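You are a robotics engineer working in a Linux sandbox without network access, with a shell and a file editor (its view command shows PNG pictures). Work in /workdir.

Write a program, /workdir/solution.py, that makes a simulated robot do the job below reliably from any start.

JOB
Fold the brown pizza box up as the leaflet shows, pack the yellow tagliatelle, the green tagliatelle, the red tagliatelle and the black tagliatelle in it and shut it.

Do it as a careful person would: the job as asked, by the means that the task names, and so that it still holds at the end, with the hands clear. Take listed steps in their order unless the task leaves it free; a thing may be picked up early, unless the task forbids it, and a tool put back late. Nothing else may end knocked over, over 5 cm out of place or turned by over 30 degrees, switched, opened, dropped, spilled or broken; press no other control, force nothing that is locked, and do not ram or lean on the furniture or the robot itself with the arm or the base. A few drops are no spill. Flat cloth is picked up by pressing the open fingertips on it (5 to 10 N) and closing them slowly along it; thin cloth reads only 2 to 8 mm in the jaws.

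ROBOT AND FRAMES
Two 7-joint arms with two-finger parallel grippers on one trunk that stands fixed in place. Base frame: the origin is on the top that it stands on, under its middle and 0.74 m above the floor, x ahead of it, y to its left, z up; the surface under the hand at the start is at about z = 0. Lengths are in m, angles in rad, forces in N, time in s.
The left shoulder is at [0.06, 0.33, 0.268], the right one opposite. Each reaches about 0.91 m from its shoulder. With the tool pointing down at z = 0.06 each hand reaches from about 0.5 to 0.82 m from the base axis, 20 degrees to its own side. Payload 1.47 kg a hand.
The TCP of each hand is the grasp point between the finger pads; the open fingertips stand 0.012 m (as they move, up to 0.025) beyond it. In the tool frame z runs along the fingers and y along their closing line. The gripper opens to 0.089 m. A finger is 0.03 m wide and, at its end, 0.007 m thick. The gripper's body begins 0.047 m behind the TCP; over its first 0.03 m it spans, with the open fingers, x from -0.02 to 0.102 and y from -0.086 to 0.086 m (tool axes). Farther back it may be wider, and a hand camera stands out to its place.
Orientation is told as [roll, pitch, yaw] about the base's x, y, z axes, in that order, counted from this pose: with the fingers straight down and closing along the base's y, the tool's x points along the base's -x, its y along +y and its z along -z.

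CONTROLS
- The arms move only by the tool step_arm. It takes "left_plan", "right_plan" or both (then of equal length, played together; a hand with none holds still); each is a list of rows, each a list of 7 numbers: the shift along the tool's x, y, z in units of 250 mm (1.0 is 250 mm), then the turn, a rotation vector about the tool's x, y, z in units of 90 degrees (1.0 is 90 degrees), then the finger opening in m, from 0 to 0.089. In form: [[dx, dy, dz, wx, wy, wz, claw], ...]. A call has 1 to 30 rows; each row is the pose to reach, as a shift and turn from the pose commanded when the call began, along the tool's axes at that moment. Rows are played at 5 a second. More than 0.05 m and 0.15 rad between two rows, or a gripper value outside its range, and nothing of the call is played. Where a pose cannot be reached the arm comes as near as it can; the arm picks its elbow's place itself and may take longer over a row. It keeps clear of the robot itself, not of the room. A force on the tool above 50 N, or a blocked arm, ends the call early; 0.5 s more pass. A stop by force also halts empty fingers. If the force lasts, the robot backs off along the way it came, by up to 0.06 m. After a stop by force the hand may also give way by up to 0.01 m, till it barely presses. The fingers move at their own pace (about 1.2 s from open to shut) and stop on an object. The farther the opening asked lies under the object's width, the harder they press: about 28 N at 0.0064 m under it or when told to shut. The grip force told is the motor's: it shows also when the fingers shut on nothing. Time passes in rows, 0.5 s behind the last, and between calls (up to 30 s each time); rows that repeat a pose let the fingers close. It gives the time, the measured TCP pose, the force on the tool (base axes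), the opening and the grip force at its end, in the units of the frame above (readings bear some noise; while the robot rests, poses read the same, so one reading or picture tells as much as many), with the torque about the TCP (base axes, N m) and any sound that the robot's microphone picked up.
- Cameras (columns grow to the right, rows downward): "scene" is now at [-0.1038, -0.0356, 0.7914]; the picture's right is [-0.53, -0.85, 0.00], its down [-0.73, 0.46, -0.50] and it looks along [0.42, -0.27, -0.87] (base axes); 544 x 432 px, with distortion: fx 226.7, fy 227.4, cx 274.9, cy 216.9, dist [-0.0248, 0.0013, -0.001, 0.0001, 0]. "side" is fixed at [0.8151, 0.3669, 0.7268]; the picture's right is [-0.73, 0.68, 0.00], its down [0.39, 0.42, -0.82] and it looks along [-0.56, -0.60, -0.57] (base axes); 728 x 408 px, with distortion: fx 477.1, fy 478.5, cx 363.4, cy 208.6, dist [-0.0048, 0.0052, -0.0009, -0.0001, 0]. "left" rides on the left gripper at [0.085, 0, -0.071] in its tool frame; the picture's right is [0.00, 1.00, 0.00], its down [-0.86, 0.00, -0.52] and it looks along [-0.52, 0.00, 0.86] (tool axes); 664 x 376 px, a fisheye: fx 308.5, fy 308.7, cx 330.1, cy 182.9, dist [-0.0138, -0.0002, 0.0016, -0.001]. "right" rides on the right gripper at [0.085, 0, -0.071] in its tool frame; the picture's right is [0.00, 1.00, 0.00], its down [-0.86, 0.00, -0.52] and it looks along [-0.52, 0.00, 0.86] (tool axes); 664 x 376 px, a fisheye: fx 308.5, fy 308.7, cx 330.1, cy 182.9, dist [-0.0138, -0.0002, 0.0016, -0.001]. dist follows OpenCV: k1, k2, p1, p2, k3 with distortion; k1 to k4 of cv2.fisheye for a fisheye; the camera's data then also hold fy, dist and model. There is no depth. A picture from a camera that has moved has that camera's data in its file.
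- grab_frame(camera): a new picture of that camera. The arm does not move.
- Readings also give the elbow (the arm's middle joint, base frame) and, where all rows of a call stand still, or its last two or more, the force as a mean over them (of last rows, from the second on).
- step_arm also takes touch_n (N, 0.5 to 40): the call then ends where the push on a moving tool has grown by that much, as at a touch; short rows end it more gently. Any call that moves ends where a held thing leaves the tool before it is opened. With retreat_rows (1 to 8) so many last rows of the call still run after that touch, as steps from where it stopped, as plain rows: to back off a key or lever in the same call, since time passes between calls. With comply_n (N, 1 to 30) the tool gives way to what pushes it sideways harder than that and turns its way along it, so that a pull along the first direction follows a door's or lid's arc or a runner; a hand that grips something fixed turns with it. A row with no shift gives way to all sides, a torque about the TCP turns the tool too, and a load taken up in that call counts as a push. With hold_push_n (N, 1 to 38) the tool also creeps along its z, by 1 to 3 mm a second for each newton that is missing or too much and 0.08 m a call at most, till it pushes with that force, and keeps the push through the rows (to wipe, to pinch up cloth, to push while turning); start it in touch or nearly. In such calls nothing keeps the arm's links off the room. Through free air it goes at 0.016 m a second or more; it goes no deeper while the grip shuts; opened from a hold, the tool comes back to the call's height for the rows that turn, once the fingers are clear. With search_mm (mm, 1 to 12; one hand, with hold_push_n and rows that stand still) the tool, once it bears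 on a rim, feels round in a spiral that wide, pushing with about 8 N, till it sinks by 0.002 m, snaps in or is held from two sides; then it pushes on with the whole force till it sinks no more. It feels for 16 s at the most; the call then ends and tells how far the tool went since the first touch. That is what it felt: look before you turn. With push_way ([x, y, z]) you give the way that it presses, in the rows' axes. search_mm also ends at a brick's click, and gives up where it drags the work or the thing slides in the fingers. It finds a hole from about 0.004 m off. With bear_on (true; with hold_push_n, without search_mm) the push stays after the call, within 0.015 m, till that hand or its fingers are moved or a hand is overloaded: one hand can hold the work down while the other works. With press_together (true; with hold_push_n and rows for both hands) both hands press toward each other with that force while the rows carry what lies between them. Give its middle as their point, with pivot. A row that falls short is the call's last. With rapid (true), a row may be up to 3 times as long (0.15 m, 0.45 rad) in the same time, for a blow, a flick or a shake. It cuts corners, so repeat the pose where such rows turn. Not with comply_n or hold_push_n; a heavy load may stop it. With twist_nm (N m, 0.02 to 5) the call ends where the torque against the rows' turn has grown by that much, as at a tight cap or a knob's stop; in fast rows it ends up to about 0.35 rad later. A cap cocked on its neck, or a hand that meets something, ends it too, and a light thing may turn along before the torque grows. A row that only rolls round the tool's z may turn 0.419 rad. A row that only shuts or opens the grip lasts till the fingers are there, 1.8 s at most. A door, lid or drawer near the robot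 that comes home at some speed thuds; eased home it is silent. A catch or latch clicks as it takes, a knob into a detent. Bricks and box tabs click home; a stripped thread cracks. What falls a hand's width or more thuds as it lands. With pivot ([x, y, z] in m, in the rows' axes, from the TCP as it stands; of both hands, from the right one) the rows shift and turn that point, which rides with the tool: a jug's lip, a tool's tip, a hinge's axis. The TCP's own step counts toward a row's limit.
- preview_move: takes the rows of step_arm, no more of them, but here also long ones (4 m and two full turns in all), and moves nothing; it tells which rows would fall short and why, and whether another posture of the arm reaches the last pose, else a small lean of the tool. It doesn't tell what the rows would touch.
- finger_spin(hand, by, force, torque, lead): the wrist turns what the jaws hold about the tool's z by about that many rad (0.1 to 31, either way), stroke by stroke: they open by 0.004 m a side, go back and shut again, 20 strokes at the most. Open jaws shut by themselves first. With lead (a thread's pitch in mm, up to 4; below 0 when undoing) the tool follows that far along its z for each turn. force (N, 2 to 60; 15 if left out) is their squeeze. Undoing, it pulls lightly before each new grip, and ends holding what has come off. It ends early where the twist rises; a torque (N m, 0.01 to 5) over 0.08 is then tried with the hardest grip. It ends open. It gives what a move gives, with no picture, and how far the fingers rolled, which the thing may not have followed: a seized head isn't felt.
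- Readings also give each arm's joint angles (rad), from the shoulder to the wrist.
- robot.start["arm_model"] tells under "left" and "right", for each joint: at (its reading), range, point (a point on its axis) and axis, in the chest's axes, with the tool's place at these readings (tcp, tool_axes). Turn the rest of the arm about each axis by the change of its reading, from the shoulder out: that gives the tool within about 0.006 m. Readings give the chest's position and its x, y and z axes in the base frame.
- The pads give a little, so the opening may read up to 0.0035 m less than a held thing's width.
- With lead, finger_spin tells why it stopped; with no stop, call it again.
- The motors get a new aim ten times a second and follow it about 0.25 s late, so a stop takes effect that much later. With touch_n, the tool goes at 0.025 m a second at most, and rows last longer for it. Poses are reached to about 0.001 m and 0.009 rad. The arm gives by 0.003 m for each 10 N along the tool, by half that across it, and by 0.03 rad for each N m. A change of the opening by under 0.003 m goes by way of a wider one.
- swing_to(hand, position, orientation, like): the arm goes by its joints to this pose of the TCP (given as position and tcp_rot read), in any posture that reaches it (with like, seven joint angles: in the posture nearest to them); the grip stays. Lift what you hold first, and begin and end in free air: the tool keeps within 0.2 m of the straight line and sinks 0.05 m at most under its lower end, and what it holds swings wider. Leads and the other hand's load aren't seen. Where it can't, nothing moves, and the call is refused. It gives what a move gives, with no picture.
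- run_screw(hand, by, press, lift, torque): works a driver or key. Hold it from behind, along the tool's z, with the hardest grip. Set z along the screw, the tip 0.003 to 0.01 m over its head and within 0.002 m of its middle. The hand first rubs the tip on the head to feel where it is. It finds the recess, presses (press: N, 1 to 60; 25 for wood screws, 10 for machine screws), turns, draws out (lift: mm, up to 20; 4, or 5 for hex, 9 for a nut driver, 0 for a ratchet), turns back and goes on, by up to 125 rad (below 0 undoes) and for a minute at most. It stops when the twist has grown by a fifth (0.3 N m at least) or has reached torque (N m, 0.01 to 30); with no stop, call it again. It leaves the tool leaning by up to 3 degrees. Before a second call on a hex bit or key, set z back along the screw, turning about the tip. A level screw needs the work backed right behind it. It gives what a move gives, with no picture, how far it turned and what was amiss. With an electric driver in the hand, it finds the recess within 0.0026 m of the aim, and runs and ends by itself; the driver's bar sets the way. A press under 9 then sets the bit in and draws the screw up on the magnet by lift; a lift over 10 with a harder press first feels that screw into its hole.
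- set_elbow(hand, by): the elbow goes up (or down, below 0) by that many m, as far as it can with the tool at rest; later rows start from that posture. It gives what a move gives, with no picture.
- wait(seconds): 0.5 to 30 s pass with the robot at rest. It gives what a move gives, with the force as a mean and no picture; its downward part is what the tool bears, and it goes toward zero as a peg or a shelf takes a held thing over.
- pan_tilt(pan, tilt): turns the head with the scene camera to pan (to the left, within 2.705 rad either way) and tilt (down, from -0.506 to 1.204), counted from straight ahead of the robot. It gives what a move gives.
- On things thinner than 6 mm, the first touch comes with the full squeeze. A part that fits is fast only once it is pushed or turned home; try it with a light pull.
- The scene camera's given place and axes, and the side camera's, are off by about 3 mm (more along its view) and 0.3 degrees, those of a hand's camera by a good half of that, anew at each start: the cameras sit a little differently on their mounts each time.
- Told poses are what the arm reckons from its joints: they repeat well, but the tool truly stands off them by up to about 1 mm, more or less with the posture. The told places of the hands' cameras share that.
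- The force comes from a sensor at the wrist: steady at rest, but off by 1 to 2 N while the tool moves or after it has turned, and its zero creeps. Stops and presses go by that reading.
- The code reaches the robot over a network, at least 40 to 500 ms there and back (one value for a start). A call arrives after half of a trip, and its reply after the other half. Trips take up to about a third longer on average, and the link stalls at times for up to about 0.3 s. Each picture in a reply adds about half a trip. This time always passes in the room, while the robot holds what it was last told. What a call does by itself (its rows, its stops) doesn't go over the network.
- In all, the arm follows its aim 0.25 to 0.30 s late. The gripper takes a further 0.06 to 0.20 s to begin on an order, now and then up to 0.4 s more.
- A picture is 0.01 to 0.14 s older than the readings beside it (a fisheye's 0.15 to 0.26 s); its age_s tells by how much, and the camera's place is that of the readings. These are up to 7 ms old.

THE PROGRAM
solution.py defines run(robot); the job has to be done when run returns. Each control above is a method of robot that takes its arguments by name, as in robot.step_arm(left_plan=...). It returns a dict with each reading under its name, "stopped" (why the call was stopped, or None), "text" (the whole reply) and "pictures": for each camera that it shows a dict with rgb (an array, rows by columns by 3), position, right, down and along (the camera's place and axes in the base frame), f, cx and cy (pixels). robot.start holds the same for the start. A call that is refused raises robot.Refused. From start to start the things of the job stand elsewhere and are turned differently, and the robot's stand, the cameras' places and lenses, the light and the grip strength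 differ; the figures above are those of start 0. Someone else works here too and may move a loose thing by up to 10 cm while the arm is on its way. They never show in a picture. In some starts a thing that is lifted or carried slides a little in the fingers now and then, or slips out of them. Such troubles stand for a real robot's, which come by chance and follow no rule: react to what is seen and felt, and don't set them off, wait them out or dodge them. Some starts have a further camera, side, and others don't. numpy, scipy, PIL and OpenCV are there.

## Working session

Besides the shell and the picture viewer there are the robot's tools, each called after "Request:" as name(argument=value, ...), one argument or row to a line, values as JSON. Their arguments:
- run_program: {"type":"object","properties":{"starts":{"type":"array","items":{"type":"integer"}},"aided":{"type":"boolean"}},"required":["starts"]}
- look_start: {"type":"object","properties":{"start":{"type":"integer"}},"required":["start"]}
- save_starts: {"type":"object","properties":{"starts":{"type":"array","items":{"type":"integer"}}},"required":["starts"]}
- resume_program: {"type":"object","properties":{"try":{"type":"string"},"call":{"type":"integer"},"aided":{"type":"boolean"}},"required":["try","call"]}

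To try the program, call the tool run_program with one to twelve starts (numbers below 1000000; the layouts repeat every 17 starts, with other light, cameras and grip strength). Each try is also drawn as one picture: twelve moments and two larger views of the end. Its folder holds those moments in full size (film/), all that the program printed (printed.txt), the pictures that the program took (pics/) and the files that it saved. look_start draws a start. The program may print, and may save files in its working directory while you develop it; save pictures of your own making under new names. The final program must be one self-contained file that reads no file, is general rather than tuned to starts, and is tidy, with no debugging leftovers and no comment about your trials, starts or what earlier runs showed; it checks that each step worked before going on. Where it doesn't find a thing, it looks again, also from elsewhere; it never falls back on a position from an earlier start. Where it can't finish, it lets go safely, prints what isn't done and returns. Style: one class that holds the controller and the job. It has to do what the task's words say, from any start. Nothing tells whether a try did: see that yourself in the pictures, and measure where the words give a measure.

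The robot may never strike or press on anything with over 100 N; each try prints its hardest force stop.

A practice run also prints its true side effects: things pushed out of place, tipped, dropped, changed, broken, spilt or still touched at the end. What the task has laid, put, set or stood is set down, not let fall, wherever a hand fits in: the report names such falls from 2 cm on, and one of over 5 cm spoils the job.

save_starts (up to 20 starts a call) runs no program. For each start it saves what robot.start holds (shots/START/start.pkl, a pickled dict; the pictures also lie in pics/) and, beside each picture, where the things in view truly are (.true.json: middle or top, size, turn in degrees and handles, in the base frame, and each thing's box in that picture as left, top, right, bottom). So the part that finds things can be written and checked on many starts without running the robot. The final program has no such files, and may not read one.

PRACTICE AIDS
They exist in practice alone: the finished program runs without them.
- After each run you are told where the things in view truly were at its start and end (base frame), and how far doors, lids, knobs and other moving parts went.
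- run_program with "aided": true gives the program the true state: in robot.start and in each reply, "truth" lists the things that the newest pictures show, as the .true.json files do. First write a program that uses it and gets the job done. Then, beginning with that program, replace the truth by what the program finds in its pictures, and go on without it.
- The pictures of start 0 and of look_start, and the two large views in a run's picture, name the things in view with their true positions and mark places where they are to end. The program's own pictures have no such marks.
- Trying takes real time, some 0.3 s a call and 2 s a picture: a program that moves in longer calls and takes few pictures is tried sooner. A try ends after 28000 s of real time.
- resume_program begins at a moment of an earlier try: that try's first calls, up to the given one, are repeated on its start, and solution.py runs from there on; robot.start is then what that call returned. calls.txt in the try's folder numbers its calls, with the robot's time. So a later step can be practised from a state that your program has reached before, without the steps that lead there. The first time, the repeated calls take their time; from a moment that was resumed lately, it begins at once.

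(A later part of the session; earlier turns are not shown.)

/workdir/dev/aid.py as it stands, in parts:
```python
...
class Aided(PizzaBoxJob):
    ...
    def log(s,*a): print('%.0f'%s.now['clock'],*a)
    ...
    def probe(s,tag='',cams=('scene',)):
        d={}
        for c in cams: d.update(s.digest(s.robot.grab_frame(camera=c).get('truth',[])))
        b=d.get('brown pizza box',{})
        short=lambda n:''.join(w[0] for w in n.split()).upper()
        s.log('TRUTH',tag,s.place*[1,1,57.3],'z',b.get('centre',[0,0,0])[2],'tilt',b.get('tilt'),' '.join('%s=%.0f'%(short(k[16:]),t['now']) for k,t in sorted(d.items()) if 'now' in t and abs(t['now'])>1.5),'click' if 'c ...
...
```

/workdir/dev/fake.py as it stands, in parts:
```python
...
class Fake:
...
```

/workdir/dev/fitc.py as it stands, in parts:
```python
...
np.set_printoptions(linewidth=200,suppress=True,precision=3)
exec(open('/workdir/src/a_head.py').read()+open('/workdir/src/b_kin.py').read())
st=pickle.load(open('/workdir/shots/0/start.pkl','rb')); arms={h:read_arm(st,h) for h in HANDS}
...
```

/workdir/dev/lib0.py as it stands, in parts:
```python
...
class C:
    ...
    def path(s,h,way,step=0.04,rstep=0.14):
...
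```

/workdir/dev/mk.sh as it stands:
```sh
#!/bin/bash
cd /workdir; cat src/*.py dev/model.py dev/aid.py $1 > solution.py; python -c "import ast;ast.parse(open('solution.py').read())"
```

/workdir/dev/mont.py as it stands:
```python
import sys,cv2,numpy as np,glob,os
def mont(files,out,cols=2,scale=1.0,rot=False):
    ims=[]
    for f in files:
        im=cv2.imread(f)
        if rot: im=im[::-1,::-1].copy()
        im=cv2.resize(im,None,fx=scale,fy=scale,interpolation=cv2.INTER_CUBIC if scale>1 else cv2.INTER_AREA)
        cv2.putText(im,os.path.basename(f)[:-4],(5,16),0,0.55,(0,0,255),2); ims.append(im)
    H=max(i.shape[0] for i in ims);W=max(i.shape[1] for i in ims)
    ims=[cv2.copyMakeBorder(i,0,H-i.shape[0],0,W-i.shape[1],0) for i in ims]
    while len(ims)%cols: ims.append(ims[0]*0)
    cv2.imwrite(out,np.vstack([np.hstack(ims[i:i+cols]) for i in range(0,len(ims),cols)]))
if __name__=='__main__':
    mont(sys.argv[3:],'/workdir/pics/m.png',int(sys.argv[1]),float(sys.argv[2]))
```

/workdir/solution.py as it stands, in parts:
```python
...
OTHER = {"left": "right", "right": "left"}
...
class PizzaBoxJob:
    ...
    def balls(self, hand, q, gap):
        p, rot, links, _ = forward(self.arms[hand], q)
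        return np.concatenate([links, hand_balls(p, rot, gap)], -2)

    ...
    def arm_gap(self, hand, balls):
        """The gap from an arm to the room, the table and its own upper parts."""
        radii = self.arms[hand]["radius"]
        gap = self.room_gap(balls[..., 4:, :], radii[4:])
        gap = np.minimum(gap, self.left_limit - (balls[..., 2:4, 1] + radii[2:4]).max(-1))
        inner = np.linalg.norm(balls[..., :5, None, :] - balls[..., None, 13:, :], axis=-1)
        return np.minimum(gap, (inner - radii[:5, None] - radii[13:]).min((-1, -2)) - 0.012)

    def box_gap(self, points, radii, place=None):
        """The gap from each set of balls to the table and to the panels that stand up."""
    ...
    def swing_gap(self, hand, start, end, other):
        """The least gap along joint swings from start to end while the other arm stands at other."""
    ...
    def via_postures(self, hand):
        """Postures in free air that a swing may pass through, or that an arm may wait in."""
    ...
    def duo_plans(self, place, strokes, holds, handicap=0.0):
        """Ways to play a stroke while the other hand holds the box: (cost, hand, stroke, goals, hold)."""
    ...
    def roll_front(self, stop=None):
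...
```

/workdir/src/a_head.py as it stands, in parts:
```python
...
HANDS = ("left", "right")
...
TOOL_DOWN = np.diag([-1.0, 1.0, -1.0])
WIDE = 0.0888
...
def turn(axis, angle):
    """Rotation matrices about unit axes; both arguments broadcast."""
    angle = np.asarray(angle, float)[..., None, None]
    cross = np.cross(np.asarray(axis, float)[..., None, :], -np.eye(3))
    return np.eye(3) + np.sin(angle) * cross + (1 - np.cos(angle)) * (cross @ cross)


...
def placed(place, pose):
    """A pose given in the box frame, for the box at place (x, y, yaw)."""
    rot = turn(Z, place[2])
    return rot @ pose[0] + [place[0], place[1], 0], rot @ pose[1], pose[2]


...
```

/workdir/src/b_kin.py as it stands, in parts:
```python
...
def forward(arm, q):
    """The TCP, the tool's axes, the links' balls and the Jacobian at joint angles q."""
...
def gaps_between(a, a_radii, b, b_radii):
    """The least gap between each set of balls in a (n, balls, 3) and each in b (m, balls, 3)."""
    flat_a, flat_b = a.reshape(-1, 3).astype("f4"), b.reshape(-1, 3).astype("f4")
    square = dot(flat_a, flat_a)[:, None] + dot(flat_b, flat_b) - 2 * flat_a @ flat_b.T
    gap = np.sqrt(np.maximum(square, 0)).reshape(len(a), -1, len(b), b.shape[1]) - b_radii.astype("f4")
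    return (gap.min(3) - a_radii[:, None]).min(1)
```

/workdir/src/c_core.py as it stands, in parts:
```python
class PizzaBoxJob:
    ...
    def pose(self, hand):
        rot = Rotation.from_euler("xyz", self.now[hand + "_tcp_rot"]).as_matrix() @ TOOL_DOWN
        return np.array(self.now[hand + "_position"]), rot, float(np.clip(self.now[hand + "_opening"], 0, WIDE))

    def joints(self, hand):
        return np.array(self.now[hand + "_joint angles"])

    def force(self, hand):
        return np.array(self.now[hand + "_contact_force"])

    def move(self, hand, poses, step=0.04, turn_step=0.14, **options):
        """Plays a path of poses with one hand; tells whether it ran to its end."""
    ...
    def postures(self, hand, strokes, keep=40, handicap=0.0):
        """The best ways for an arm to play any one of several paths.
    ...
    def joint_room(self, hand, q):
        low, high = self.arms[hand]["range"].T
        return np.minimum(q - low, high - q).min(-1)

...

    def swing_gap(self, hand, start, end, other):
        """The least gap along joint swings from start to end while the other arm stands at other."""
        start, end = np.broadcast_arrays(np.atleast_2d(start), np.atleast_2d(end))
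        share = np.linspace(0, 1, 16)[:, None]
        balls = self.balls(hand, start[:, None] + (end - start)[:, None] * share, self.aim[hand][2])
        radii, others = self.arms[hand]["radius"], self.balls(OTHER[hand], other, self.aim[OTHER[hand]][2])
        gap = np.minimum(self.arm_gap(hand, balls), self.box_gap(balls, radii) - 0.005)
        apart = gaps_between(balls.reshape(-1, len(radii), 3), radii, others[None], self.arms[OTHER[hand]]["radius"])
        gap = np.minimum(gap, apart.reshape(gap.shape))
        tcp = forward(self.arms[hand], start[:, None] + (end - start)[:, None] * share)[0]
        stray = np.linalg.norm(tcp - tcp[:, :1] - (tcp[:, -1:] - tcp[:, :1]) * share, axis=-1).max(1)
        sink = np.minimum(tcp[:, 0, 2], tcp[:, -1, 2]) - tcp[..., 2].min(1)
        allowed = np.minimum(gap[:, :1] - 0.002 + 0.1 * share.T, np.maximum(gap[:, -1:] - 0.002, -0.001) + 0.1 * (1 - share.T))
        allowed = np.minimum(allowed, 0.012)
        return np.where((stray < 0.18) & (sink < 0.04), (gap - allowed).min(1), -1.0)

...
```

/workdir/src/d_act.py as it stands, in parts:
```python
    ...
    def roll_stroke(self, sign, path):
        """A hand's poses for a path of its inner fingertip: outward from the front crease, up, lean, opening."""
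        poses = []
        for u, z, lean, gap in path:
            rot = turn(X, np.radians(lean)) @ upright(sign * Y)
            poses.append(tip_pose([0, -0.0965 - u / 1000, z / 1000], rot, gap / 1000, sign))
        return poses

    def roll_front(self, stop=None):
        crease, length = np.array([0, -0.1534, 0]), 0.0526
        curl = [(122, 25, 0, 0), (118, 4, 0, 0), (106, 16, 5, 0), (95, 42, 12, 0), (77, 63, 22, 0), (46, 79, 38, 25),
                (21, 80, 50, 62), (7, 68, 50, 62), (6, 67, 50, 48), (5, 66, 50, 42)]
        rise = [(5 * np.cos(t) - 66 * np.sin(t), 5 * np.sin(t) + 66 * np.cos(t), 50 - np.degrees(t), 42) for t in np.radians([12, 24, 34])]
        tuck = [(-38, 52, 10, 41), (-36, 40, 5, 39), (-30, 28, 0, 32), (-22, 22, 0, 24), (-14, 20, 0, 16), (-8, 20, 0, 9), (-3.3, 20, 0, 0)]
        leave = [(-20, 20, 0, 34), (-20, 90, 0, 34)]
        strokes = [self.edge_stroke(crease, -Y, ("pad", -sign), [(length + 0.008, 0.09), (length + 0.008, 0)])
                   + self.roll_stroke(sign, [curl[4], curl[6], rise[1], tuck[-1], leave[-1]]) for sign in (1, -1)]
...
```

Request:
resume_program(
  try="020_start2",
  call=97,
  aided=true,
)

```text
start 2: the program ran to its end; ended at 195 s after 27 calls; force stops 0; side effects: none; picture: runs/022_start2/film.png
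truly, at the start (base frame, m): brown pizza box middle [0.11, -0.165, 0.002], turned 2.0 degrees; yellow tagliatelle middle [0.391, -0.491, 0.014], turned 91.0 degrees; brown pizza box inside top [0.11, -0.163, 0.003], turned 2.0 degrees; green tagliatelle middle [0.557, -0.528, 0.014], turned 1.0 degrees; red tagliatelle middle [0.14, -0.466, 0.026], turned 175.0 degrees; black tagliatelle middle [0.147, -0.554, 0.026], turned -145.0 degrees; leaflet middle [0.51, -0.165, 0.133], turned -94.0 degrees; brown pizza box right back ear middle [0.224, -0.038, 0.002], turned to 0.0 degrees (shut 90.0, open 0.0); brown pizza box right side middle [0.228, -0.161, 0.002], turned to 0.0 degrees (shut 90.0, open 0.0); pasta board middle [0.093, -0.514, 0.006], turned -85.0 degrees; brown pizza box right lid wing middle [0.21, 0.083, 0.002], turned to 0.0 degrees (shut 90.0, open 0.0); brown pizza box right front ear middle [0.232, -0.283, 0.002], turned to -0.0 degrees (shut 90.0, open 0.0); brown pizza box back wall middle [0.106, -0.041, 0.002], turned to -0.0 degrees (shut 90.0, open 0.0); crumb tray middle [0.37, -0.62, 0.01], turned -3.0 degrees; brown pizza box lid middle [0.102, 0.077, 0.002], turned to 0.0 degrees (shut 90.0, open 0.0)
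truly, at the end (base frame, m): brown pizza box middle [0.282, -0.02, 0.002], turned 10.0 degrees; yellow tagliatelle middle [0.391, -0.491, 0.014], turned 91.0 degrees; brown pizza box inside top [0.281, -0.018, 0.003], turned 10.0 degrees; green tagliatelle middle [0.557, -0.528, 0.014], turned 1.0 degrees; red tagliatelle middle [0.14, -0.466, 0.026], turned 175.0 degrees; black tagliatelle middle [0.147, -0.554, 0.026], turned -145.0 degrees; brown pizza box right side middle [0.38, -0.003, 0.027], turned to 70.7 degrees (shut 90.0, open 0.0); brown pizza box left front ear middle [0.219, -0.128, 0.039], turned to 84.1 degrees (shut 90.0, open 0.0); brown pizza box left side middle [0.178, -0.037, 0.024], turned to 59.1 degrees (shut 90.0, open 0.0); brown pizza box right back ear middle [0.337, 0.087, 0.036], turned to 83.4 degrees (shut 90.0, open 0.0); brown pizza box right front ear middle [0.371, -0.107, 0.036], turned to 74.7 degrees (shut 90.0, open 0.0); brown pizza box left back ear middle [0.186, 0.065, 0.039], turned to 76.4 degrees (shut 90.0, open 0.0); brown pizza box back wall middle [0.261, 0.102, 0.002], turned to -0.0 degrees (shut 90.0, open 0.0); brown pizza box front wall middle [0.302, -0.142, 0.002], turned to 0.0 degrees (shut 90.0, open 0.0); brown pizza box wall top middle [0.307, -0.171, 0.002], turned to 0.0 degrees (shut 90.0, open 0.0); brown pizza box inner wall middle [0.312, -0.2, 0.002], turned to 0.0 degrees (shut 90.0, open 0.0)
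truly, parts that move: brown pizza box right back ear turns from 90 (shut) to 0 (open) degrees: 0 at the start, -0.7 to 161 on the way, 83.4 at the end; brown pizza box right side turns from 90 (shut) to 0 (open) degrees: 0 at the start, 0 to 89.6 on the way, 70.7 at the end; brown pizza box right lid wing turns from 90 (shut) to 0 (open) degrees: 0 at the start, 0 to 0 on the way, 0 at the end; brown pizza box right front ear turns from 90 (shut) to 0 (open) degrees: -0 at the start, -0 to 74.9 on the way, 74.7 at the end; brown pizza box back wall turns from 90 (shut) to 0 (open) degrees: -0 at the start, -0 to 0.1 on the way, -0 at the end; brown pizza box lid turns from 90 (shut) to 0 (open) degrees: 0 at the start, 0 to 0 on the way, -0 at the end; brown pizza box left side turns from 90 (shut) to 0 (open) degrees: 71.4 at the start, 59.1 to 71.4 on the way, 59.1 at the end; brown pizza box left front ear turns from 90 (shut) to 0 (open) degrees: 0 at the start, 0 to 156.9 on the way, 84.1 at the end
146 plan 1.37 left 2 [ 0.062 -0.059  0.03 ]
159 press right [-0.4 -1.4  5.6]
160 press right [-2.7 -3.6 14.1]
161 press right [-0.2 -1.2 12.7]
162 press right [-1.  -1.8 15.5]
167 ear [0.6 0.1 0.6]
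167 TRUTH ear [ 0.262 -0.018  0.   ] z 0.002 tilt 0 LBE=77 LFE=157 LS=60 RBE=84 RFE=75 RS=58  (27s)
170 TRUTH lfe [ 0.262 -0.018  0.   ] z 0.002 tilt 0 LBE=77 LFE=84 LS=59 RBE=84 RFE=75 RS=58  (34s)
170 slide 0.2 right 4
177 pinch 0.0027 [-0.9 -0.7  4.9]
182 TRUTH slid [ 0.282 -0.02   9.468] z 0.002 tilt 0 LBE=76 LFE=84 LS=59 RBE=83 RFE=75 RS=71  (58s)
182 plan 2.43 right 0 [0.02  0.072 0.027]
182 plan 2.51 right 0 [0.02  0.072 0.027]
182 plan 2.8 right 1 [0.02  0.072 0.027]
182 plan 2.95 right 1 [0.02  0.072 0.027]
182 TRUTH end [ 0.282 -0.02   9.468] z 0.002 tilt 0 LBE=76 LFE=84 LS=59 RBE=83 RFE=75 RS=71  (78s)
```

```bash
cd /workdir; cat >> dev/aid.py <<'E'
    def dump(s,tag=''):
        import json
        json.dump(dict(q={h:s.joints(h).tolist() for h in HANDS},gap={h:s.aim[h][2] for h in HANDS},place=np.array(s.place).tolist(),folds=s.folds,leaflet=np.array(s.leaflet).tolist(),limit=s.left_limit),open('state_%03d%s.json'%(s.now['clock'],tag),'w'))
    def load(s,f):
        import json
        d=json.load(open(f))
        for h in HANDS: s.robot.set(h,np.array(d['q'][h])); s.robot.state[h+'_opening']=d['gap'][h]
        s.now=dict(s.robot.state); s.aim={h:s.pose(h) for h in HANDS}; s.place=np.array(d['place']); s.folds=d['folds']; s.leaflet=np.array(d['leaflet']); s.left_limit=d['limit']
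    def schedule(s,goals):
        r=super().schedule(goals)
        if r is None and not hasattr(s.robot,'set'): s.dump()
        return r
E
cat > dev/x2.py <<'E'
def run(robot):
    j=Aided(robot,(0.533,-0.173,-95)); j.place=np.array([0.282,-0.02,0.168])
    j.folds={'right side':71,'left side':59,'right front ear':75,'right back ear':83,'left back ear':76,'left front ear':84}; j.dump()
E
dev/mk.sh dev/x2.py; tail -7 runs/022_start2/calls.txt
```

```text
118 181.2 s step_arm
119 182.5 s step_arm
120 182.7 s grab_frame
121 183.0 s grab_frame
122 183.3 s grab_frame
123 194.1 s grab_frame
124 194.4 s grab_frame
```

Request:
resume_program(
  try="022_start2",
  call=119,
)

```text
start 2: the program ran to its end; ended at 183 s after 0 calls; force stops 0; side effects: none; picture: runs/023_start2/film.png
truly, at the start (base frame, m): brown pizza box middle [0.11, -0.165, 0.002], turned 2.0 degrees; yellow tagliatelle middle [0.391, -0.491, 0.014], turned 91.0 degrees; brown pizza box inside top [0.11, -0.163, 0.003], turned 2.0 degrees; green tagliatelle middle [0.557, -0.528, 0.014], turned 1.0 degrees; red tagliatelle middle [0.14, -0.466, 0.026], turned 175.0 degrees; black tagliatelle middle [0.147, -0.554, 0.026], turned -145.0 degrees; leaflet middle [0.51, -0.165, 0.133], turned -94.0 degrees; brown pizza box right back ear middle [0.224, -0.038, 0.002], turned to 0.0 degrees (shut 90.0, open 0.0); brown pizza box right side middle [0.228, -0.161, 0.002], turned to 0.0 degrees (shut 90.0, open 0.0); pasta board middle [0.093, -0.514, 0.006], turned -85.0 degrees; brown pizza box right lid wing middle [0.21, 0.083, 0.002], turned to 0.0 degrees (shut 90.0, open 0.0); brown pizza box right front ear middle [0.232, -0.283, 0.002], turned to -0.0 degrees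 (shut 90.0, open 0.0); brown pizza box back wall middle [0.106, -0.041, 0.002], turned to -0.0 degrees (shut 90.0, open 0.0); crumb tray middle [0.37, -0.62, 0.01], turned -3.0 degrees; brown pizza box lid middle [0.102, 0.077, 0.002], turned to 0.0 degrees (shut 90.0, open 0.0)
truly, at the end (base frame, m): brown pizza box middle [0.282, -0.02, 0.002], turned 10.0 degrees; yellow tagliatelle middle [0.391, -0.491, 0.014], turned 91.0 degrees; brown pizza box inside top [0.281, -0.018, 0.003], turned 10.0 degrees; green tagliatelle middle [0.557, -0.528, 0.014], turned 1.0 degrees; red tagliatelle middle [0.14, -0.466, 0.026], turned 175.0 degrees; black tagliatelle middle [0.147, -0.554, 0.026], turned -145.0 degrees; brown pizza box right side middle [0.38, -0.003, 0.027], turned to 70.7 degrees (shut 90.0, open 0.0); brown pizza box left front ear middle [0.219, -0.128, 0.039], turned to 84.1 degrees (shut 90.0, open 0.0); brown pizza box left side middle [0.178, -0.037, 0.024], turned to 59.1 degrees (shut 90.0, open 0.0); brown pizza box right back ear middle [0.337, 0.087, 0.036], turned to 83.4 degrees (shut 90.0, open 0.0); brown pizza box right front ear middle [0.371, -0.107, 0.036], turned to 74.7 degrees (shut 90.0, open 0.0); brown pizza box left back ear middle [0.186, 0.065, 0.039], turned to 76.4 degrees (shut 90.0, open 0.0); brown pizza box back wall middle [0.261, 0.102, 0.002], turned to -0.0 degrees (shut 90.0, open 0.0); brown pizza box front wall middle [0.302, -0.142, 0.002], turned to 0.0 degrees (shut 90.0, open 0.0); brown pizza box wall top middle [0.307, -0.171, 0.002], turned to 0.0 degrees (shut 90.0, open 0.0); brown pizza box inner wall middle [0.312, -0.2, 0.002], turned to 0.0 degrees (shut 90.0, open 0.0)
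truly, parts that move: brown pizza box right back ear turns from 90 (shut) to 0 (open) degrees: 0 at the start, 0 to 83.5 on the way, 83.4 at the end; brown pizza box right side turns from 90 (shut) to 0 (open) degrees: 0 at the start, 0 to 89.6 on the way, 70.7 at the end; brown pizza box right lid wing turns from 90 (shut) to 0 (open) degrees: 0 at the start, 0 to 0 on the way, 0 at the end; brown pizza box right front ear turns from 90 (shut) to 0 (open) degrees: -0 at the start, -0 to 74.8 on the way, 74.7 at the end; brown pizza box back wall turns from 90 (shut) to 0 (open) degrees: -0 at the start, -0 to -0 on the way, -0 at the end; brown pizza box lid turns from 90 (shut) to 0 (open) degrees: 0 at the start, 0 to 0 on the way, 0 at the end; brown pizza box left side turns from 90 (shut) to 0 (open) degrees: 63.4 at the start, 59.1 to 63.4 on the way, 59.1 at the end; brown pizza box left back ear turns from 90 (shut) to 0 (open) degrees: 76.6 at the start, 76.4 to 76.6 on the way, 76.4 at the end
```

```bash
cd /workdir; cat > dev/t5.py <<'E'
import sys,re; sys.path.insert(0,'dev')
from fake import *
ns={}; exec(open('solution.py').read(),ns); globals().update({k:v for k,v in ns.items() if k[:2]!='__'})
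f=Fake(2,ns); j=Aided(f); j.load(sys.argv[1])
class Stop(Exception): pass
def engage(strokes,holds,handicap,push):
    for cost,hand,which,goals,hold in j.duo_plans(j.place,strokes,holds,handicap)[:3]:
        print(cost,goals,{h:j.joints(h) for h in HANDS})
        for h in HANDS:
            v=j.via_postures(h); o=OTHER[h]
            print(h,'out',(j.swing_gap(h,j.joints(h),v,j.joints(o))>=0).sum(),'home(other at goal)',(j.swing_gap(h,v,goals[h],goals[o])>=0).sum(),'home(other now)',(j.swing_gap(h,v,goals[h],j.joints(o))>=0).sum(), 'boxgap',j.box_gap(j.balls(h,goals[h],j.aim[h][2]),j.arms[h]['radius']),j.arm_gap(h,j.balls(h,goals[h],j.aim[h][2])))
        t=time.time(); print(j.schedule(goals) is not None,time.time()-t)
    raise Stop
j.engage=engage
try: j.roll_front()
except Stop: pass
E
python dev/t5.py $(ls -dt runs/*| head -1)/state_*.json
```

```text
2.428570888111676 {'right': array([-1.377, -0.784,  1.459,  2.457, -2.164, -1.076, -0.75 ]), 'left': array([ 0.581, -0.189,  0.299,  2.603,  0.084,  0.721, -2.25 ])} {'left': array([ 0.161,  0.648,  1.531,  2.286, -1.192,  1.309, -2.353]), 'right': array([ 0.96 ,  0.161, -0.136,  2.206,  0.037,  0.775, -0.942])}
left out 3 home(other at goal) 92 home(other now) 0 boxgap 0.040052455092555145 0.06897446573849553
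right out 62 home(other at goal) 16 home(other now) 0 boxgap 0.05841716925562031 0.07052457059331763
False 3.406479597091675
2.5131522385705938 {'right': array([ 1.765,  0.784, -1.682,  2.457, -2.164, -1.076, -0.75 ]), 'left': array([ 0.581, -0.189,  0.299,  2.603,  0.084,  0.721, -2.25 ])} {'left': array([ 0.161,  0.648,  1.531,  2.286, -1.192,  1.309, -2.353]), 'right': array([ 0.96 ,  0.161, -0.136,  2.206,  0.037,  0.775, -0.942])}
left out 3 home(other at goal) 92 home(other now) 0 boxgap 0.040052455092555145 0.06897446573849553
right out 62 home(other at goal) 15 home(other now) 0 boxgap 0.05853315735836244 0.0704999017942479
True 0.775989294052124
2.7937764135819667 {'right': array([-1.407, -1.014,  1.41 ,  2.487, -2.017, -1.259,  2.25 ]), 'left': array([ 0.581, -0.189,  0.299,  2.603,  0.084,  0.721, -2.25 ])} {'left': array([ 0.161,  0.648,  1.531,  2.286, -1.192,  1.309, -2.353]), 'right': array([ 0.96 ,  0.161, -0.136,  2.206,  0.037,  0.775, -0.942])}
left out 3 home(other at goal) 87 home(other now) 0 boxgap 0.040052455092555145 0.06897446573849553
right out 62 home(other at goal) 10 home(other now) 0 boxgap 0.058421445899622435 0.03764207929851887
False 3.233335494995117
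```

```bash
cd /workdir; python - <<'E'
s=open('src/c_core.py').read()
a=s.index('    def swing_gap')
s=s[:a]+'''    def posture_gap(self, hand, q, other):
        """The gap from an arm in each posture q to everything, while the other arm stands at other."""
        balls, radii = self.balls(hand, q, self.aim[hand][2]), self.arms[hand]["radius"]
        others = self.balls(OTHER[hand], other, self.aim[OTHER[hand]][2])
        apart = gaps_between(balls.reshape(-1, len(radii), 3), radii, others[None], self.arms[OTHER[hand]]["radius"])
        gap = np.minimum(self.arm_gap(hand, balls), self.box_gap(balls, radii) - 0.005)
        return np.minimum(gap, apart.reshape(gap.shape))

    def can_swing(self, hand, start, end, other):
        """Tells for pairs of postures whether the joints may go straight from one to the other."""
        start, end = np.broadcast_arrays(np.atleast_2d(start), np.atleast_2d(end))
        share = np.linspace(0, 1, 16)
        q = start[:, None] + (end - start)[:, None] * share[:, None]
        gap, tcp = self.posture_gap(hand, q, other), forward(self.arms[hand], q)[0]
        allowed = np.minimum(gap[:, :1] + 0.1 * share, gap[:, -1:] + 0.1 * (1 - share)) - 0.002
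        stray = np.linalg.norm(tcp - tcp[:, :1] - (tcp[:, -1:] - tcp[:, :1]) * share[:, None], axis=-1).max(1)
        sink = np.minimum(tcp[:, 0, 2], tcp[:, -1, 2]) - tcp[..., 2].min(1)
        return (stray < 0.18) & (sink < 0.04) & (gap >= np.minimum(allowed, 0.015)).all(1)

    def via_postures(self, hand):
        """Postures in free air that a swing may pass through, the most natural ones first."""
        if hand not in self.vias:
            shoulder, rng = self.arms[hand]["point"][0], np.random.default_rng(1)
            inward, strokes = -np.sign(shoulder[1]), []
            for _ in range(110):
                reach, bearing = rng.uniform(0.22, 0.45), inward * rng.uniform(-0.7, 1.3)
                point = shoulder * [1, 1, 0] + [reach * np.cos(bearing), reach * np.sin(bearing), rng.uniform(0.14, 0.38)]
                strokes.append([(point, turn(Z, rng.uniform(-np.pi, np.pi)) @ TOOL_DOWN, WIDE)])
            q = np.array([way[2] for way in self.postures(hand, strokes, keep=10000)])
            q = q[self.arm_gap(hand, self.balls(hand, q, WIDE)) > 0.025]
            oddness = np.abs(q[:, 2]) + np.abs(q[:, 4])
            chosen, apart = [], np.full(len(q), 10.0)
            for _ in range(120):
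                chosen.append(np.argmax(apart / (1 + oddness)))
                apart = np.minimum(apart, np.linalg.norm(q - q[chosen[-1]], axis=1))
            self.vias[hand] = q[chosen]
        return self.vias[hand]

    def route(self, hand, start, end, other, rounds):
        """The postures to swing through from start to end, or None: grows a tree from either end."""
        if np.abs(end - start).max() < 0.01:
            return []
        if self.posture_gap(hand, end, other) < -0.001:
            return None
        if self.can_swing(hand, start, end, other)[0]:
            return [end]
        rng, trees, tried = np.random.default_rng(2), [[[start]], [[end]]], set()
        for attempt in range(rounds):
            for tree in trees:
                tips = np.array([branch[-1] for branch in tree])
                q = self.via_postures(hand)
                if attempt:
                    roots = rng.integers(len(tips), size=90) * (rng.random(90) < 0.6)
                    q = np.vstack([q[attempt % 2::2], tips[roots] + rng.normal(0, 0.35, (90, 7))])
                q = q[(self.joint_room(hand, q) > 0.1) & (self.posture_gap(hand, q, other) > 0.015)]
                apart = np.abs(q[:, None] - tips).max(2)
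                q, apart = q[apart.min(1) > 0], apart[apart.min(1) > 0]
                if len(q):
                    good = self.can_swing(hand, tips[apart.argmin(1)], q, other)
                    tree += [tree[k] + [node] for k, node in zip(apart.argmin(1)[good], q[good])]
            tips = [np.array([branch[-1] for branch in tree]) for tree in trees]
            effort = [np.array([swing_time(branch) for branch in tree]) for tree in trees]
            apart = np.abs(tips[0][:, None] - tips[1]).max(2)
            total = effort[0][:, None] + effort[1] + 2 * apart + (apart > 0)
            pairs = [pair for pair in zip(*np.unravel_index(np.argsort(total, None), total.shape)) if pair not in tried][:120]
            tried.update(pairs)
            if pairs:
                a, b = np.transpose(pairs)
                for k in np.flatnonzero(self.can_swing(hand, tips[0][a], tips[1][b], other))[:1]:
                    return self.shortened(hand, trees[0][a[k]] + trees[1][b[k]][::-1], other)
        return None

    def shortened(self, hand, path, other):
        out, at = [], 0
        while at < len(path) - 1:
            good = self.can_swing(hand, path[at], path[at + 1:], other)
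            good[0] = True
            at += 1 + np.flatnonzero(good)[-1]
            out.append(path[at])
        return out

    def waiting_postures(self, hand, swept):
        """Postures, handiest first, in which an arm is clear of the balls that the other one sweeps."""
        q = np.vstack([self.joints(hand), self.via_postures(hand)])
        balls, radii = self.balls(hand, q, self.aim[hand][2]), self.arms[hand]["radius"]
        gap = gaps_between(balls, radii, swept[None], np.resize(self.arms[OTHER[hand]]["radius"], len(swept)))[:, 0]
        gap[1:] = np.minimum(gap[1:], self.box_gap(balls[1:], radii))
        cost = np.abs(q - q[0]).max(1) - 12 * np.minimum(gap, 0.15)
        cost[1:] += 2 + np.abs(q[1:, 2]) + np.abs(q[1:, 4])
        return q[gap > 0.02][np.argsort(cost[gap > 0.02])]

    def schedule(self, goals):
        """An order of swings that takes the arms to their goal postures, or None."""
        start = {hand: self.joints(hand) for hand in HANDS}
        direct = [[(hand, goals[hand]), (OTHER[hand], goals[OTHER[hand]])] for hand in HANDS]
        aside = {}
        for hand in HANDS:
            sweep = np.linspace(start[OTHER[hand]], goals[OTHER[hand]], 6)
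            aside[hand] = self.waiting_postures(hand, self.balls(OTHER[hand], sweep, WIDE).reshape(-1, 3))[:3]
        one_aside = [[(hand, aside[hand][k]), *order] for k in range(3) for hand, order in zip(HANDS[::-1], direct)
                     if k < len(aside[hand])]
        both_aside = [[first[0], second[0], *order] for first, second in itertools.permutations(one_aside[:2])
                      for order in direct]
        for orders, rounds in ((direct, 1), (one_aside[:2], 1), (one_aside[2:], 1), (direct, 4), (one_aside[:2], 4),
                               (both_aside, 4)):
            found = [swings for swings in (self.swings_for(order, start, rounds) for order in orders) if swings is not None]
            if found:
                return min(found, key=lambda swings: sum(
                    swing_time([start[hand]] + [q for h, q in swings if h == hand]) for hand in HANDS))
        return None

    def swings_for(self, order, start, rounds):
        at, swings = dict(start), []
        for hand, q in order:
            route = self.route(hand, at[hand], q, at[OTHER[hand]], rounds)
            if route is None:
                return None
            swings += [(hand, via) for via in route]
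            at[hand] = q
        return swings
'''
open('src/c_core.py','w').write(s)
s=open('src/b_kin.py').read()
s+='''

def swing_time(path):
    return sum(1 + np.abs(b - a).max() for a, b in zip(path, path[1:]))
'''
open('src/b_kin.py','w').write(s)
s=open('dev/t5.py').read()
a=s.index("        for h in HANDS:"); b=s.index("        t=time.time()")
s=s[:a]+s[b:]; s=s.replace("print(j.schedule(goals) is not None,time.time()-t)","r=j.schedule(goals); print(r and [h[0] for h,q in r],time.time()-t)")
open('dev/t5.py','w').write(s)
E
dev/mk.sh dev/x2.py; python dev/t5.py runs/023*/state_*.json | grep -v array
```

```text
['r', 'l', 'l', 'r', 'r', 'r'] 4.321882963180542
['r', 'l', 'l', 'r', 'r', 'r'] 3.917915105819702
['r', 'l', 'l', 'r', 'r', 'r'] 4.769146919250488
```

```bash
cd /workdir; cat > dev/x2.py <<'E'
def run(robot):
    j=Aided(robot,(0.533,-0.173,-95)); j.place=np.array([0.282,-0.02,0.168])
    j.folds={'right side':71,'left side':59,'right front ear':75,'right back ear':83,'left back ear':76,'left front ear':84}
    j.roll_front(); j.probe('end',('scene','right'))
E
dev/mk.sh dev/x2.py
```

```text
(no output)
```

Request:
resume_program(
  try="022_start2",
  call=119,
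  aided=true,
)

```text
start 2: the program ran to its end; ended at 242 s after 37 calls; force stops 0; side effects: tasting box inner is still touched; picture: runs/024_start2/film.png
truly, at the start (base frame, m): brown pizza box middle [0.11, -0.165, 0.002], turned 2.0 degrees; yellow tagliatelle middle [0.391, -0.491, 0.014], turned 91.0 degrees; brown pizza box inside top [0.11, -0.163, 0.003], turned 2.0 degrees; green tagliatelle middle [0.557, -0.528, 0.014], turned 1.0 degrees; red tagliatelle middle [0.14, -0.466, 0.026], turned 175.0 degrees; black tagliatelle middle [0.147, -0.554, 0.026], turned -145.0 degrees; leaflet middle [0.51, -0.165, 0.133], turned -94.0 degrees; brown pizza box right back ear middle [0.224, -0.038, 0.002], turned to 0.0 degrees (shut 90.0, open 0.0); brown pizza box right side middle [0.228, -0.161, 0.002], turned to 0.0 degrees (shut 90.0, open 0.0); pasta board middle [0.093, -0.514, 0.006], turned -85.0 degrees; brown pizza box right lid wing middle [0.21, 0.083, 0.002], turned to 0.0 degrees (shut 90.0, open 0.0); brown pizza box right front ear middle [0.232, -0.283, 0.002], turned to -0.0 degrees (shut 90.0, open 0.0); brown pizza box back wall middle [0.106, -0.041, 0.002], turned to -0.0 degrees (shut 90.0, open 0.0); crumb tray middle [0.37, -0.62, 0.01], turned -3.0 degrees; brown pizza box lid middle [0.102, 0.077, 0.002], turned to 0.0 degrees (shut 90.0, open 0.0)
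truly, at the end (base frame, m): brown pizza box middle [0.284, -0.024, 0.002], turned 10.0 degrees; yellow tagliatelle middle [0.391, -0.491, 0.014], turned 91.0 degrees; brown pizza box inside top [0.283, -0.022, 0.003], turned 10.0 degrees; green tagliatelle middle [0.557, -0.528, 0.014], turned 1.0 degrees; red tagliatelle middle [0.14, -0.466, 0.026], turned 175.0 degrees; black tagliatelle middle [0.147, -0.554, 0.026], turned -145.0 degrees; brown pizza box wall top middle [0.299, -0.118, 0.058], turned to 7.9 degrees (shut 90.0, open 0.0); brown pizza box inner wall middle [0.295, -0.092, 0.063], turned to 77.6 degrees (shut 90.0, open 0.0); brown pizza box front wall middle [0.3, -0.119, 0.028], turned to 89.9 degrees (shut 90.0, open 0.0); brown pizza box right front ear middle [0.367, -0.1, 0.034], turned to 98.6 degrees (shut 90.0, open 0.0); brown pizza box left front ear middle [0.227, -0.119, 0.034], turned to 107.0 degrees (shut 90.0, open 0.0); brown pizza box right back ear middle [0.336, 0.083, 0.034], turned to 83.4 degrees (shut 90.0, open 0.0); brown pizza box right side middle [0.38, -0.007, 0.027], turned to 76.6 degrees (shut 90.0, open 0.0); brown pizza box left side middle [0.187, -0.04, 0.027], turned to 75.0 degrees (shut 90.0, open 0.0); brown pizza box left back ear middle [0.197, 0.063, 0.035], turned to 76.3 degrees (shut 90.0, open 0.0); brown pizza box back wall middle [0.263, 0.098, 0.002], turned to 0.3 degrees (shut 90.0, open 0.0)
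truly, parts that move: brown pizza box right back ear turns from 90 (shut) to 0 (open) degrees: 0 at the start, 0 to 83.4 on the way, 83.4 at the end; brown pizza box right side turns from 90 (shut) to 0 (open) degrees: 0 at the start, 0 to 79 on the way, 76.6 at the end; brown pizza box right lid wing turns from 90 (shut) to 0 (open) degrees: 0 at the start, 0 to 0 on the way, 0 at the end; brown pizza box right front ear turns from 90 (shut) to 0 (open) degrees: -0 at the start, -0 to 133 on the way, 98.6 at the end; brown pizza box back wall turns from 90 (shut) to 0 (open) degrees: -0 at the start, -0 to 0.4 on the way, 0.3 at the end; brown pizza box lid turns from 90 (shut) to 0 (open) degrees: 0 at the start, 0 to 0 on the way, 0 at the end; brown pizza box left front ear turns from 90 (shut) to 0 (open) degrees: 84.1 at the start, 84.1 to 145.4 on the way, 107 at the end; brown pizza box left side turns from 90 (shut) to 0 (open) degrees: 59.1 at the start, 59.1 to 75.3 on the way, 75 at the end
182 plan 2.43 right 0 [0.02  0.072 0.027]
204 press left [-3.3  3.5 13.6]
205 press left [-5.4  8.5 26.8]
206 press left [-3.5  9.8 32.9]
207 press left [-3.6 10.5 37.7]
210 floor -0.0001 [0.1 0.1 3.3]
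211 edge -0.004 [  2.1 -15.4   3.8] [ 1.061 -7.108  0.4  ]
213 arc 0.0032 [ -0.3 -13.5  11.4] [-3.4  9.6 37. ]
218 under [ 1.2 -3.2  1.2] 0.0
218 TRUTH under [ 0.283 -0.023  9.653] z 0.001 tilt 0 IW=11 LBE=76 LFE=84 LS=59 RBE=83 RFE=75 RS=71  (62s)
221 up [ 1.2 -2.2  1.5] 0.0252
221 TRUTH up [ 0.283 -0.023  9.567] z 0.001 tilt 0 FW=34 IW=48 LBE=76 LFE=84 LS=59 RBE=83 RFE=75 RS=71 WT=14  (68s)
223 curl [ 2.2 -2.3  2.8] 0.0624
223 TRUTH curl [ 0.283 -0.023  9.602] z 0.001 tilt 0 FW=46 IW=86 LBE=76 LFE=85 LS=59 RBE=83 RFE=75 RS=71 WT=15  (72s)
225 catch [-0.2 -3.6  2.8] 0.0416
225 TRUTH catch [ 0.283 -0.023  9.696] z 0.001 tilt 0 FW=50 IW=90 LBE=76 LFE=90 LS=60 RBE=83 RFE=77 RS=70 WT=12  (78s)
228 rise [-1.3 -2.4  5. ] 0.0412
228 TRUTH rise [ 0.283 -0.023  9.681] z 0.001 tilt 0 FW=86 IW=88 LBE=76 LFE=145 LS=75 RBE=83 RFE=133 RS=79 WT=10  (85s)
230 tuck [ 1.2 -6.1 12.1] 0.0403
230 TRUTH tuck [ 0.283 -0.023  9.71 ] z 0.001 tilt 0 FW=95 IW=77 LBE=76 LFE=120 LS=75 RBE=83 RFE=118 RS=78 WT=6  (93s)
237 home [ 0.9  2.8 12. ] 0.0389
237 TRUTH home [ 0.284 -0.024  9.572] z 0.001 tilt 0 FW=89 IW=81 LBE=76 LFE=110 LS=75 RBE=83 RFE=99 RS=77 WT=8  (105s)
240 NOT OK right stopped in row 1 (right hand): the held thing left the tool; the commanded pose is now the measured one []
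240 left [-0.1 -1.4  4.8] 0.0397
240 TRUTH left [ 0.284 -0.024  9.6  ] z 0.002 tilt 0 FW=90 IW=78 LBE=76 LFE=107 LS=75 RBE=83 RFE=98 RS=77 WT=8  (110s)
242 TRUTH end [ 0.284 -0.024  9.6  ] z 0.002 tilt 0 FW=90 IW=78 LBE=76 LFE=107 LS=75 RBE=83 RFE=99 RS=77 WT=8  (116s)
```

```bash
cd /workdir; ls runs/024_start2/pics | grep png | tr '\n' ' '; python dev/mont.py 3 0.8 $(ls runs/024_start2/pics/*right.png | tail -9 | head -7) runs/024_start2/film/1[01]*.png
```

```text
174_right.png 176_right.png 178_right.png 181_right.png 183_right.png 185_right.png 188_right.png 190_right.png 192_scene.png 193_right.png 
```

View /workdir/pics/m.png

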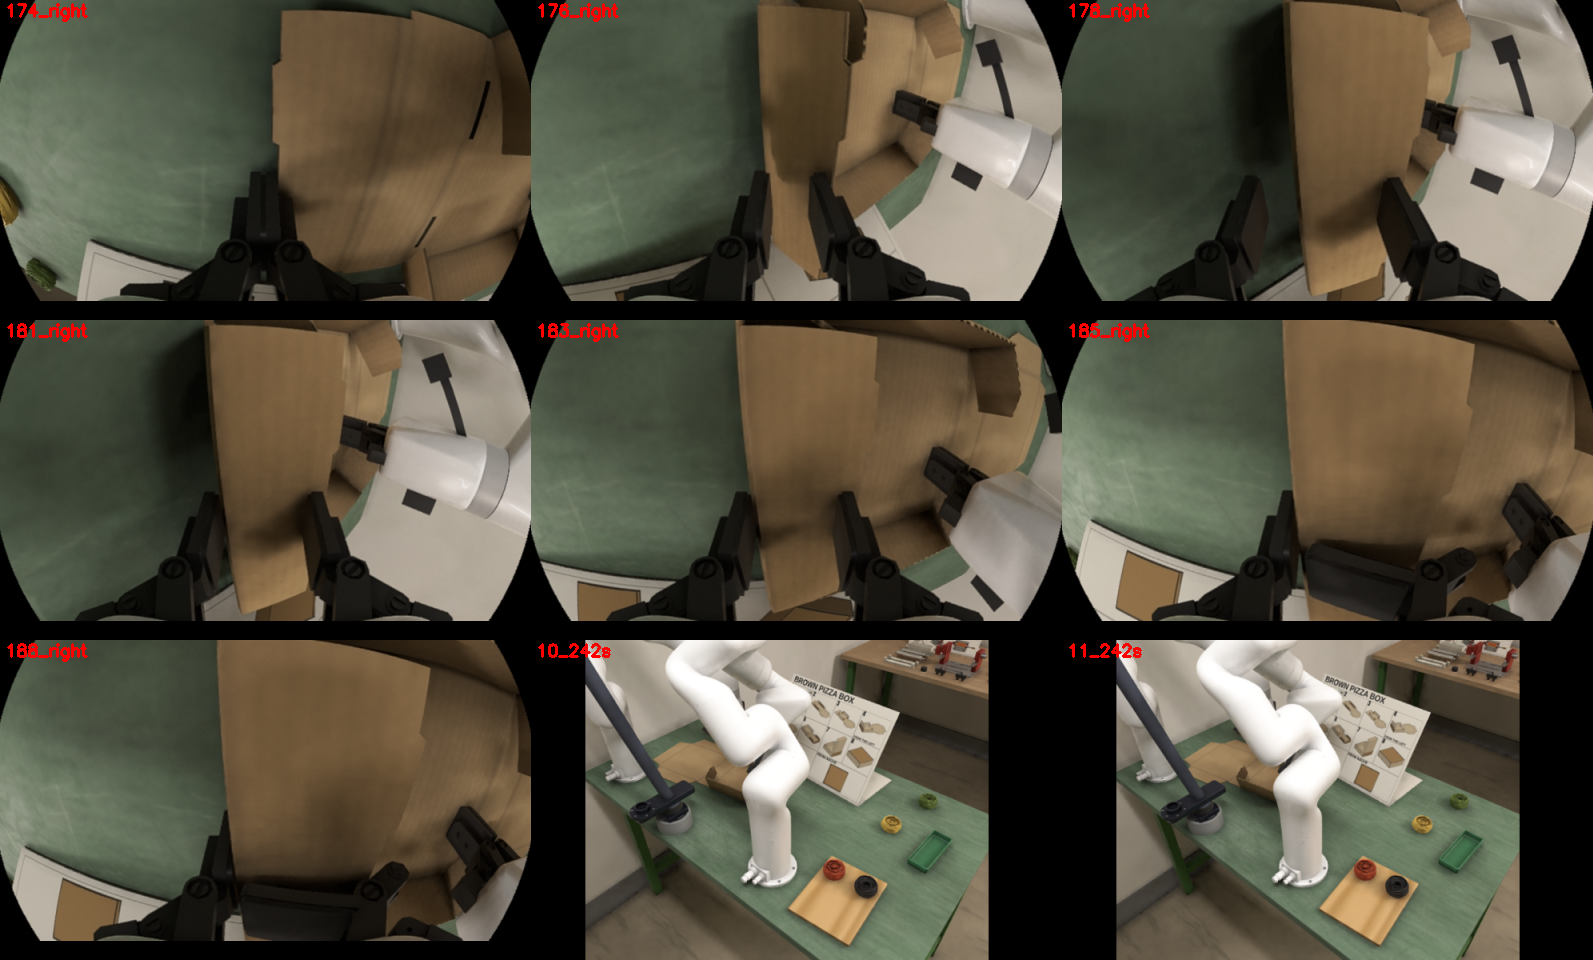

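```bash
cd /workdir; python - <<'E'
s=open('src/d_act.py').read()
s=s.replace('''    def roll_front(self''','''    def straddle(self, front, top, inner):
        """Where the fingertips stand that hold the front's three creases at these angles (see roll_stroke)."""
        ways = [np.array([np.cos(t), np.sin(t)]) for t in np.radians(np.cumsum([front, top, inner]))]
        normals = [np.array([way[1], -way[0]]) for way in ways]
        outer = [0, 1.5] + 43 * ways[0] + 1.5 * normals[0]
        tip = [0, 1.5] + 53.6 * ways[0] + 6.6 * ways[1] + 35 * ways[2] + 1.5 * normals[2]
        lean = np.clip(np.arctan2(tip[1] - outer[1], outer[0] - tip[0]), 0, np.radians(52))
        gap = (outer - tip) @ normals[0] / (normals[0] @ [np.cos(lean), -np.sin(lean)])
        return (*tip, np.degrees(lean), gap)

    def roll_front(self''')
open('src/d_act.py','w').write(s)
E
cat > dev/x2.py <<'E'
def run(robot):
    j=Aided(robot,(0.533,-0.173,-95)); j.place=np.array([0.283,-0.023,0.168]); place=j.place.copy(); hand='right'
    sign=1 if j.aim[hand][1][:,1]@Y>0 else -1
    def play(path,tag):
        j.move(hand,[placed(place,p) for p in j.roll_stroke(sign,path)],step=0.008,turn_step=0.08)
        j.log(tag,j.force(hand),j.now[hand+'_opening'],np.round(path[-1])); j.probe('',(hand,))
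    S=j.straddle
    play([(8,68,50,55),S(50,12,88)],'catch')
    play([S(62,11,77),S(70,10,70),S(80,10,60),S(90,10,60)],'rise')
    play([S(90,12,75),S(90,15,90)],'flat')
    play([S(90,35,90)],'35')
    play([S(90,55,90)],'55')
    play([S(90,75,90),S(90,83,90)],'83')
    play([(-8,22,0,9),(-3.3,22,0,0),(-3.3,22,0,0)],'home')
    play([(-20,22,0,34),(-20,22,0,34),(-20,22,0,34)],'open')
    play([(-20,90,0,34)],'left')
E
dev/mk.sh dev/x2.py; grep -E " 22[1-5]\." runs/024_start2/calls.txt
```

```text
140 221.2 s step_arm
141 221.4 s grab_frame
142 223.2 s step_arm
143 223.4 s grab_frame
144 225.2 s step_arm
145 225.4 s grab_frame
```

Request:
resume_program(
  try="024_start2",
  call=142,
  aided=true,
)

```text
start 2: the program ran to its end; ended at 250 s after 18 calls; force stops 1, the hardest at 51 N; side effects: tasting box is still touched; tasting box inner is still touched; picture: runs/025_start2/film.png
truly, at the start (base frame, m): brown pizza box middle [0.11, -0.165, 0.002], turned 2.0 degrees; yellow tagliatelle middle [0.391, -0.491, 0.014], turned 91.0 degrees; brown pizza box inside top [0.11, -0.163, 0.003], turned 2.0 degrees; green tagliatelle middle [0.557, -0.528, 0.014], turned 1.0 degrees; red tagliatelle middle [0.14, -0.466, 0.026], turned 175.0 degrees; black tagliatelle middle [0.147, -0.554, 0.026], turned -145.0 degrees; leaflet middle [0.51, -0.165, 0.133], turned -94.0 degrees; brown pizza box right back ear middle [0.224, -0.038, 0.002], turned to 0.0 degrees (shut 90.0, open 0.0); brown pizza box right side middle [0.228, -0.161, 0.002], turned to 0.0 degrees (shut 90.0, open 0.0); pasta board middle [0.093, -0.514, 0.006], turned -85.0 degrees; brown pizza box right lid wing middle [0.21, 0.083, 0.002], turned to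 0.0 degrees (shut 90.0, open 0.0); brown pizza box right front ear middle [0.232, -0.283, 0.002], turned to -0.0 degrees (shut 90.0, open 0.0); brown pizza box back wall middle [0.106, -0.041, 0.002], turned to -0.0 degrees (shut 90.0, open 0.0); crumb tray middle [0.37, -0.62, 0.01], turned -3.0 degrees; brown pizza box lid middle [0.102, 0.077, 0.002], turned to 0.0 degrees (shut 90.0, open 0.0)
truly, at the end (base frame, m): brown pizza box middle [0.281, -0.006, 0.002], turned 9.0 degrees; yellow tagliatelle middle [0.391, -0.491, 0.014], turned 91.0 degrees; brown pizza box inside top [0.281, -0.005, 0.003], turned 9.0 degrees; green tagliatelle middle [0.557, -0.528, 0.014], turned 1.0 degrees; red tagliatelle middle [0.14, -0.466, 0.026], turned 175.0 degrees; black tagliatelle middle [0.147, -0.554, 0.026], turned -145.0 degrees; brown pizza box inner wall middle [0.297, -0.101, 0.078], turned to 54.6 degrees (shut 90.0, open 0.0); brown pizza box wall top middle [0.3, -0.118, 0.056], turned to 4.7 degrees (shut 90.0, open 0.0); brown pizza box right back ear middle [0.338, 0.101, 0.036], turned to 83.0 degrees (shut 90.0, open 0.0); brown pizza box back wall middle [0.261, 0.115, 0.002], turned to 0.0 degrees (shut 90.0, open 0.0); brown pizza box front wall middle [0.299, -0.109, 0.027], turned to 72.6 degrees (shut 90.0, open 0.0); brown pizza box right side middle [0.38, 0.01, 0.027], turned to 70.7 degrees (shut 90.0, open 0.0); brown pizza box left back ear middle [0.193, 0.081, 0.036], turned to 76.1 degrees (shut 90.0, open 0.0); brown pizza box left front ear middle [0.226, -0.113, 0.036], turned to 84.4 degrees (shut 90.0, open 0.0); brown pizza box right front ear middle [0.369, -0.09, 0.036], turned to 82.8 degrees (shut 90.0, open 0.0); brown pizza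 box left side middle [0.183, -0.022, 0.027], turned to 71.8 degrees (shut 90.0, open 0.0)
truly, parts that move: brown pizza box right back ear turns from 90 (shut) to 0 (open) degrees: 0 at the start, 0 to 83.4 on the way, 83 at the end; brown pizza box right side turns from 90 (shut) to 0 (open) degrees: 0 at the start, 0 to 75.1 on the way, 70.7 at the end; brown pizza box right lid wing turns from 90 (shut) to 0 (open) degrees: 0 at the start, 0 to 0 on the way, 0 at the end; brown pizza box right front ear turns from 90 (shut) to 0 (open) degrees: -0 at the start, -0 to 118.8 on the way, 82.8 at the end; brown pizza box back wall turns from 90 (shut) to 0 (open) degrees: -0 at the start, -0 to 0.3 on the way, 0 at the end; brown pizza box lid turns from 90 (shut) to 0 (open) degrees: 0 at the start, 0 to 0 on the way, 0 at the end; brown pizza box left front ear turns from 90 (shut) to 0 (open) degrees: 84.1 at the start, 84.1 to 125.4 on the way, 84.4 at the end; brown pizza box left side turns from 90 (shut) to 0 (open) degrees: 59.1 at the start, 59.1 to 74.3 on the way, 71.8 at the end
225 catch [ 1.3 -2.8  1.4] 0.0384 [ 8. 67. 52. 38.]
225 TRUTH  [ 0.283 -0.023  9.634] z 0.001 tilt 0 FW=48 IW=87 LBE=76 LFE=84 LS=59 RBE=83 RFE=75 RS=71 WT=12  (6s)
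228 rise [ 0.7 -0.5  1. ] 0.0464 [-34.  75.  41.  46.]
228 TRUTH  [ 0.283 -0.023  9.599] z 0.001 tilt 0 FW=89 IW=63 LBE=76 LFE=107 LS=61 RBE=83 RFE=102 RS=68 WT=6  (13s)
230 flat [-4.7  2.7 28. ] 0.0428 [-36.  54.  14.  39.]
230 TRUTH  [ 0.283 -0.023  9.659] z 0.001 tilt 0 FW=98 IW=64 LBE=76 LFE=125 LS=66 RBE=83 RFE=119 RS=72 WT=9  (20s)
232 NOT OK right stopped in row 4 (right hand): the force on the tool passed its limit at 51 N (the readings are from after the stop); the commanded pose is now the measured one []
232 35 [ 2.3 -0.4  3.2] 0.0433 [-33.  42.   0.  35.]
232 TRUTH  [ 0.284 -0.022  9.604] z 0.002 tilt 0 FW=96 IW=65 LBE=76 LFE=120 LS=67 RBE=83 RFE=113 RS=72 WT=8  (26s)
234 NOT OK right stopped in row 5 (right hand): the held thing left the tool; the commanded pose is now the measured one []
234 55 [-1.7 -2.   4.5] 0.0336 [-27.  31.   0.  28.]
234 TRUTH  [ 0.284 -0.021  9.715] z 0.002 tilt 0 FW=94 IW=64 LBE=76 LFE=110 LS=70 RBE=83 RFE=108 RS=71 WT=6  (32s)
236 83 [-2.6  5.6 28.4] 0.0372 [-12.  21.   0.  14.]
236 TRUTH  [ 0.286 -0.025  9.936] z 0.002 tilt 0 FW=96 IW=68 LBE=76 LFE=114 LS=71 RBE=83 RFE=112 RS=72 WT=6  (38s)
243 home [-0.1  3.6 20.3] 0.0359 [-3. 22.  0.  0.]
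243 TRUTH  [ 0.286 -0.025  9.822] z 0.002 tilt 0 FW=91 IW=77 LBE=76 LFE=111 LS=73 RBE=83 RFE=108 RS=74 WT=6  (49s)
246 open [ 0.6  4.6 14.8] 0.0412 [-20  22   0  34]
246 TRUTH  [ 0.286 -0.027  9.738] z 0.002 tilt 0 FW=95 IW=72 LBE=76 LFE=113 LS=74 RBE=83 RFE=111 RS=75 WT=8  (56s)
249 left [-0.1 -0.1  0.8] 0.0336 [-20  90   0  34]
249 TRUTH  [ 0.281 -0.006  9.361] z 0.002 tilt 0 FW=73 IW=55 LBE=76 LFE=84 LS=72 RBE=83 RFE=83 RS=71 WT=5  (65s)
```

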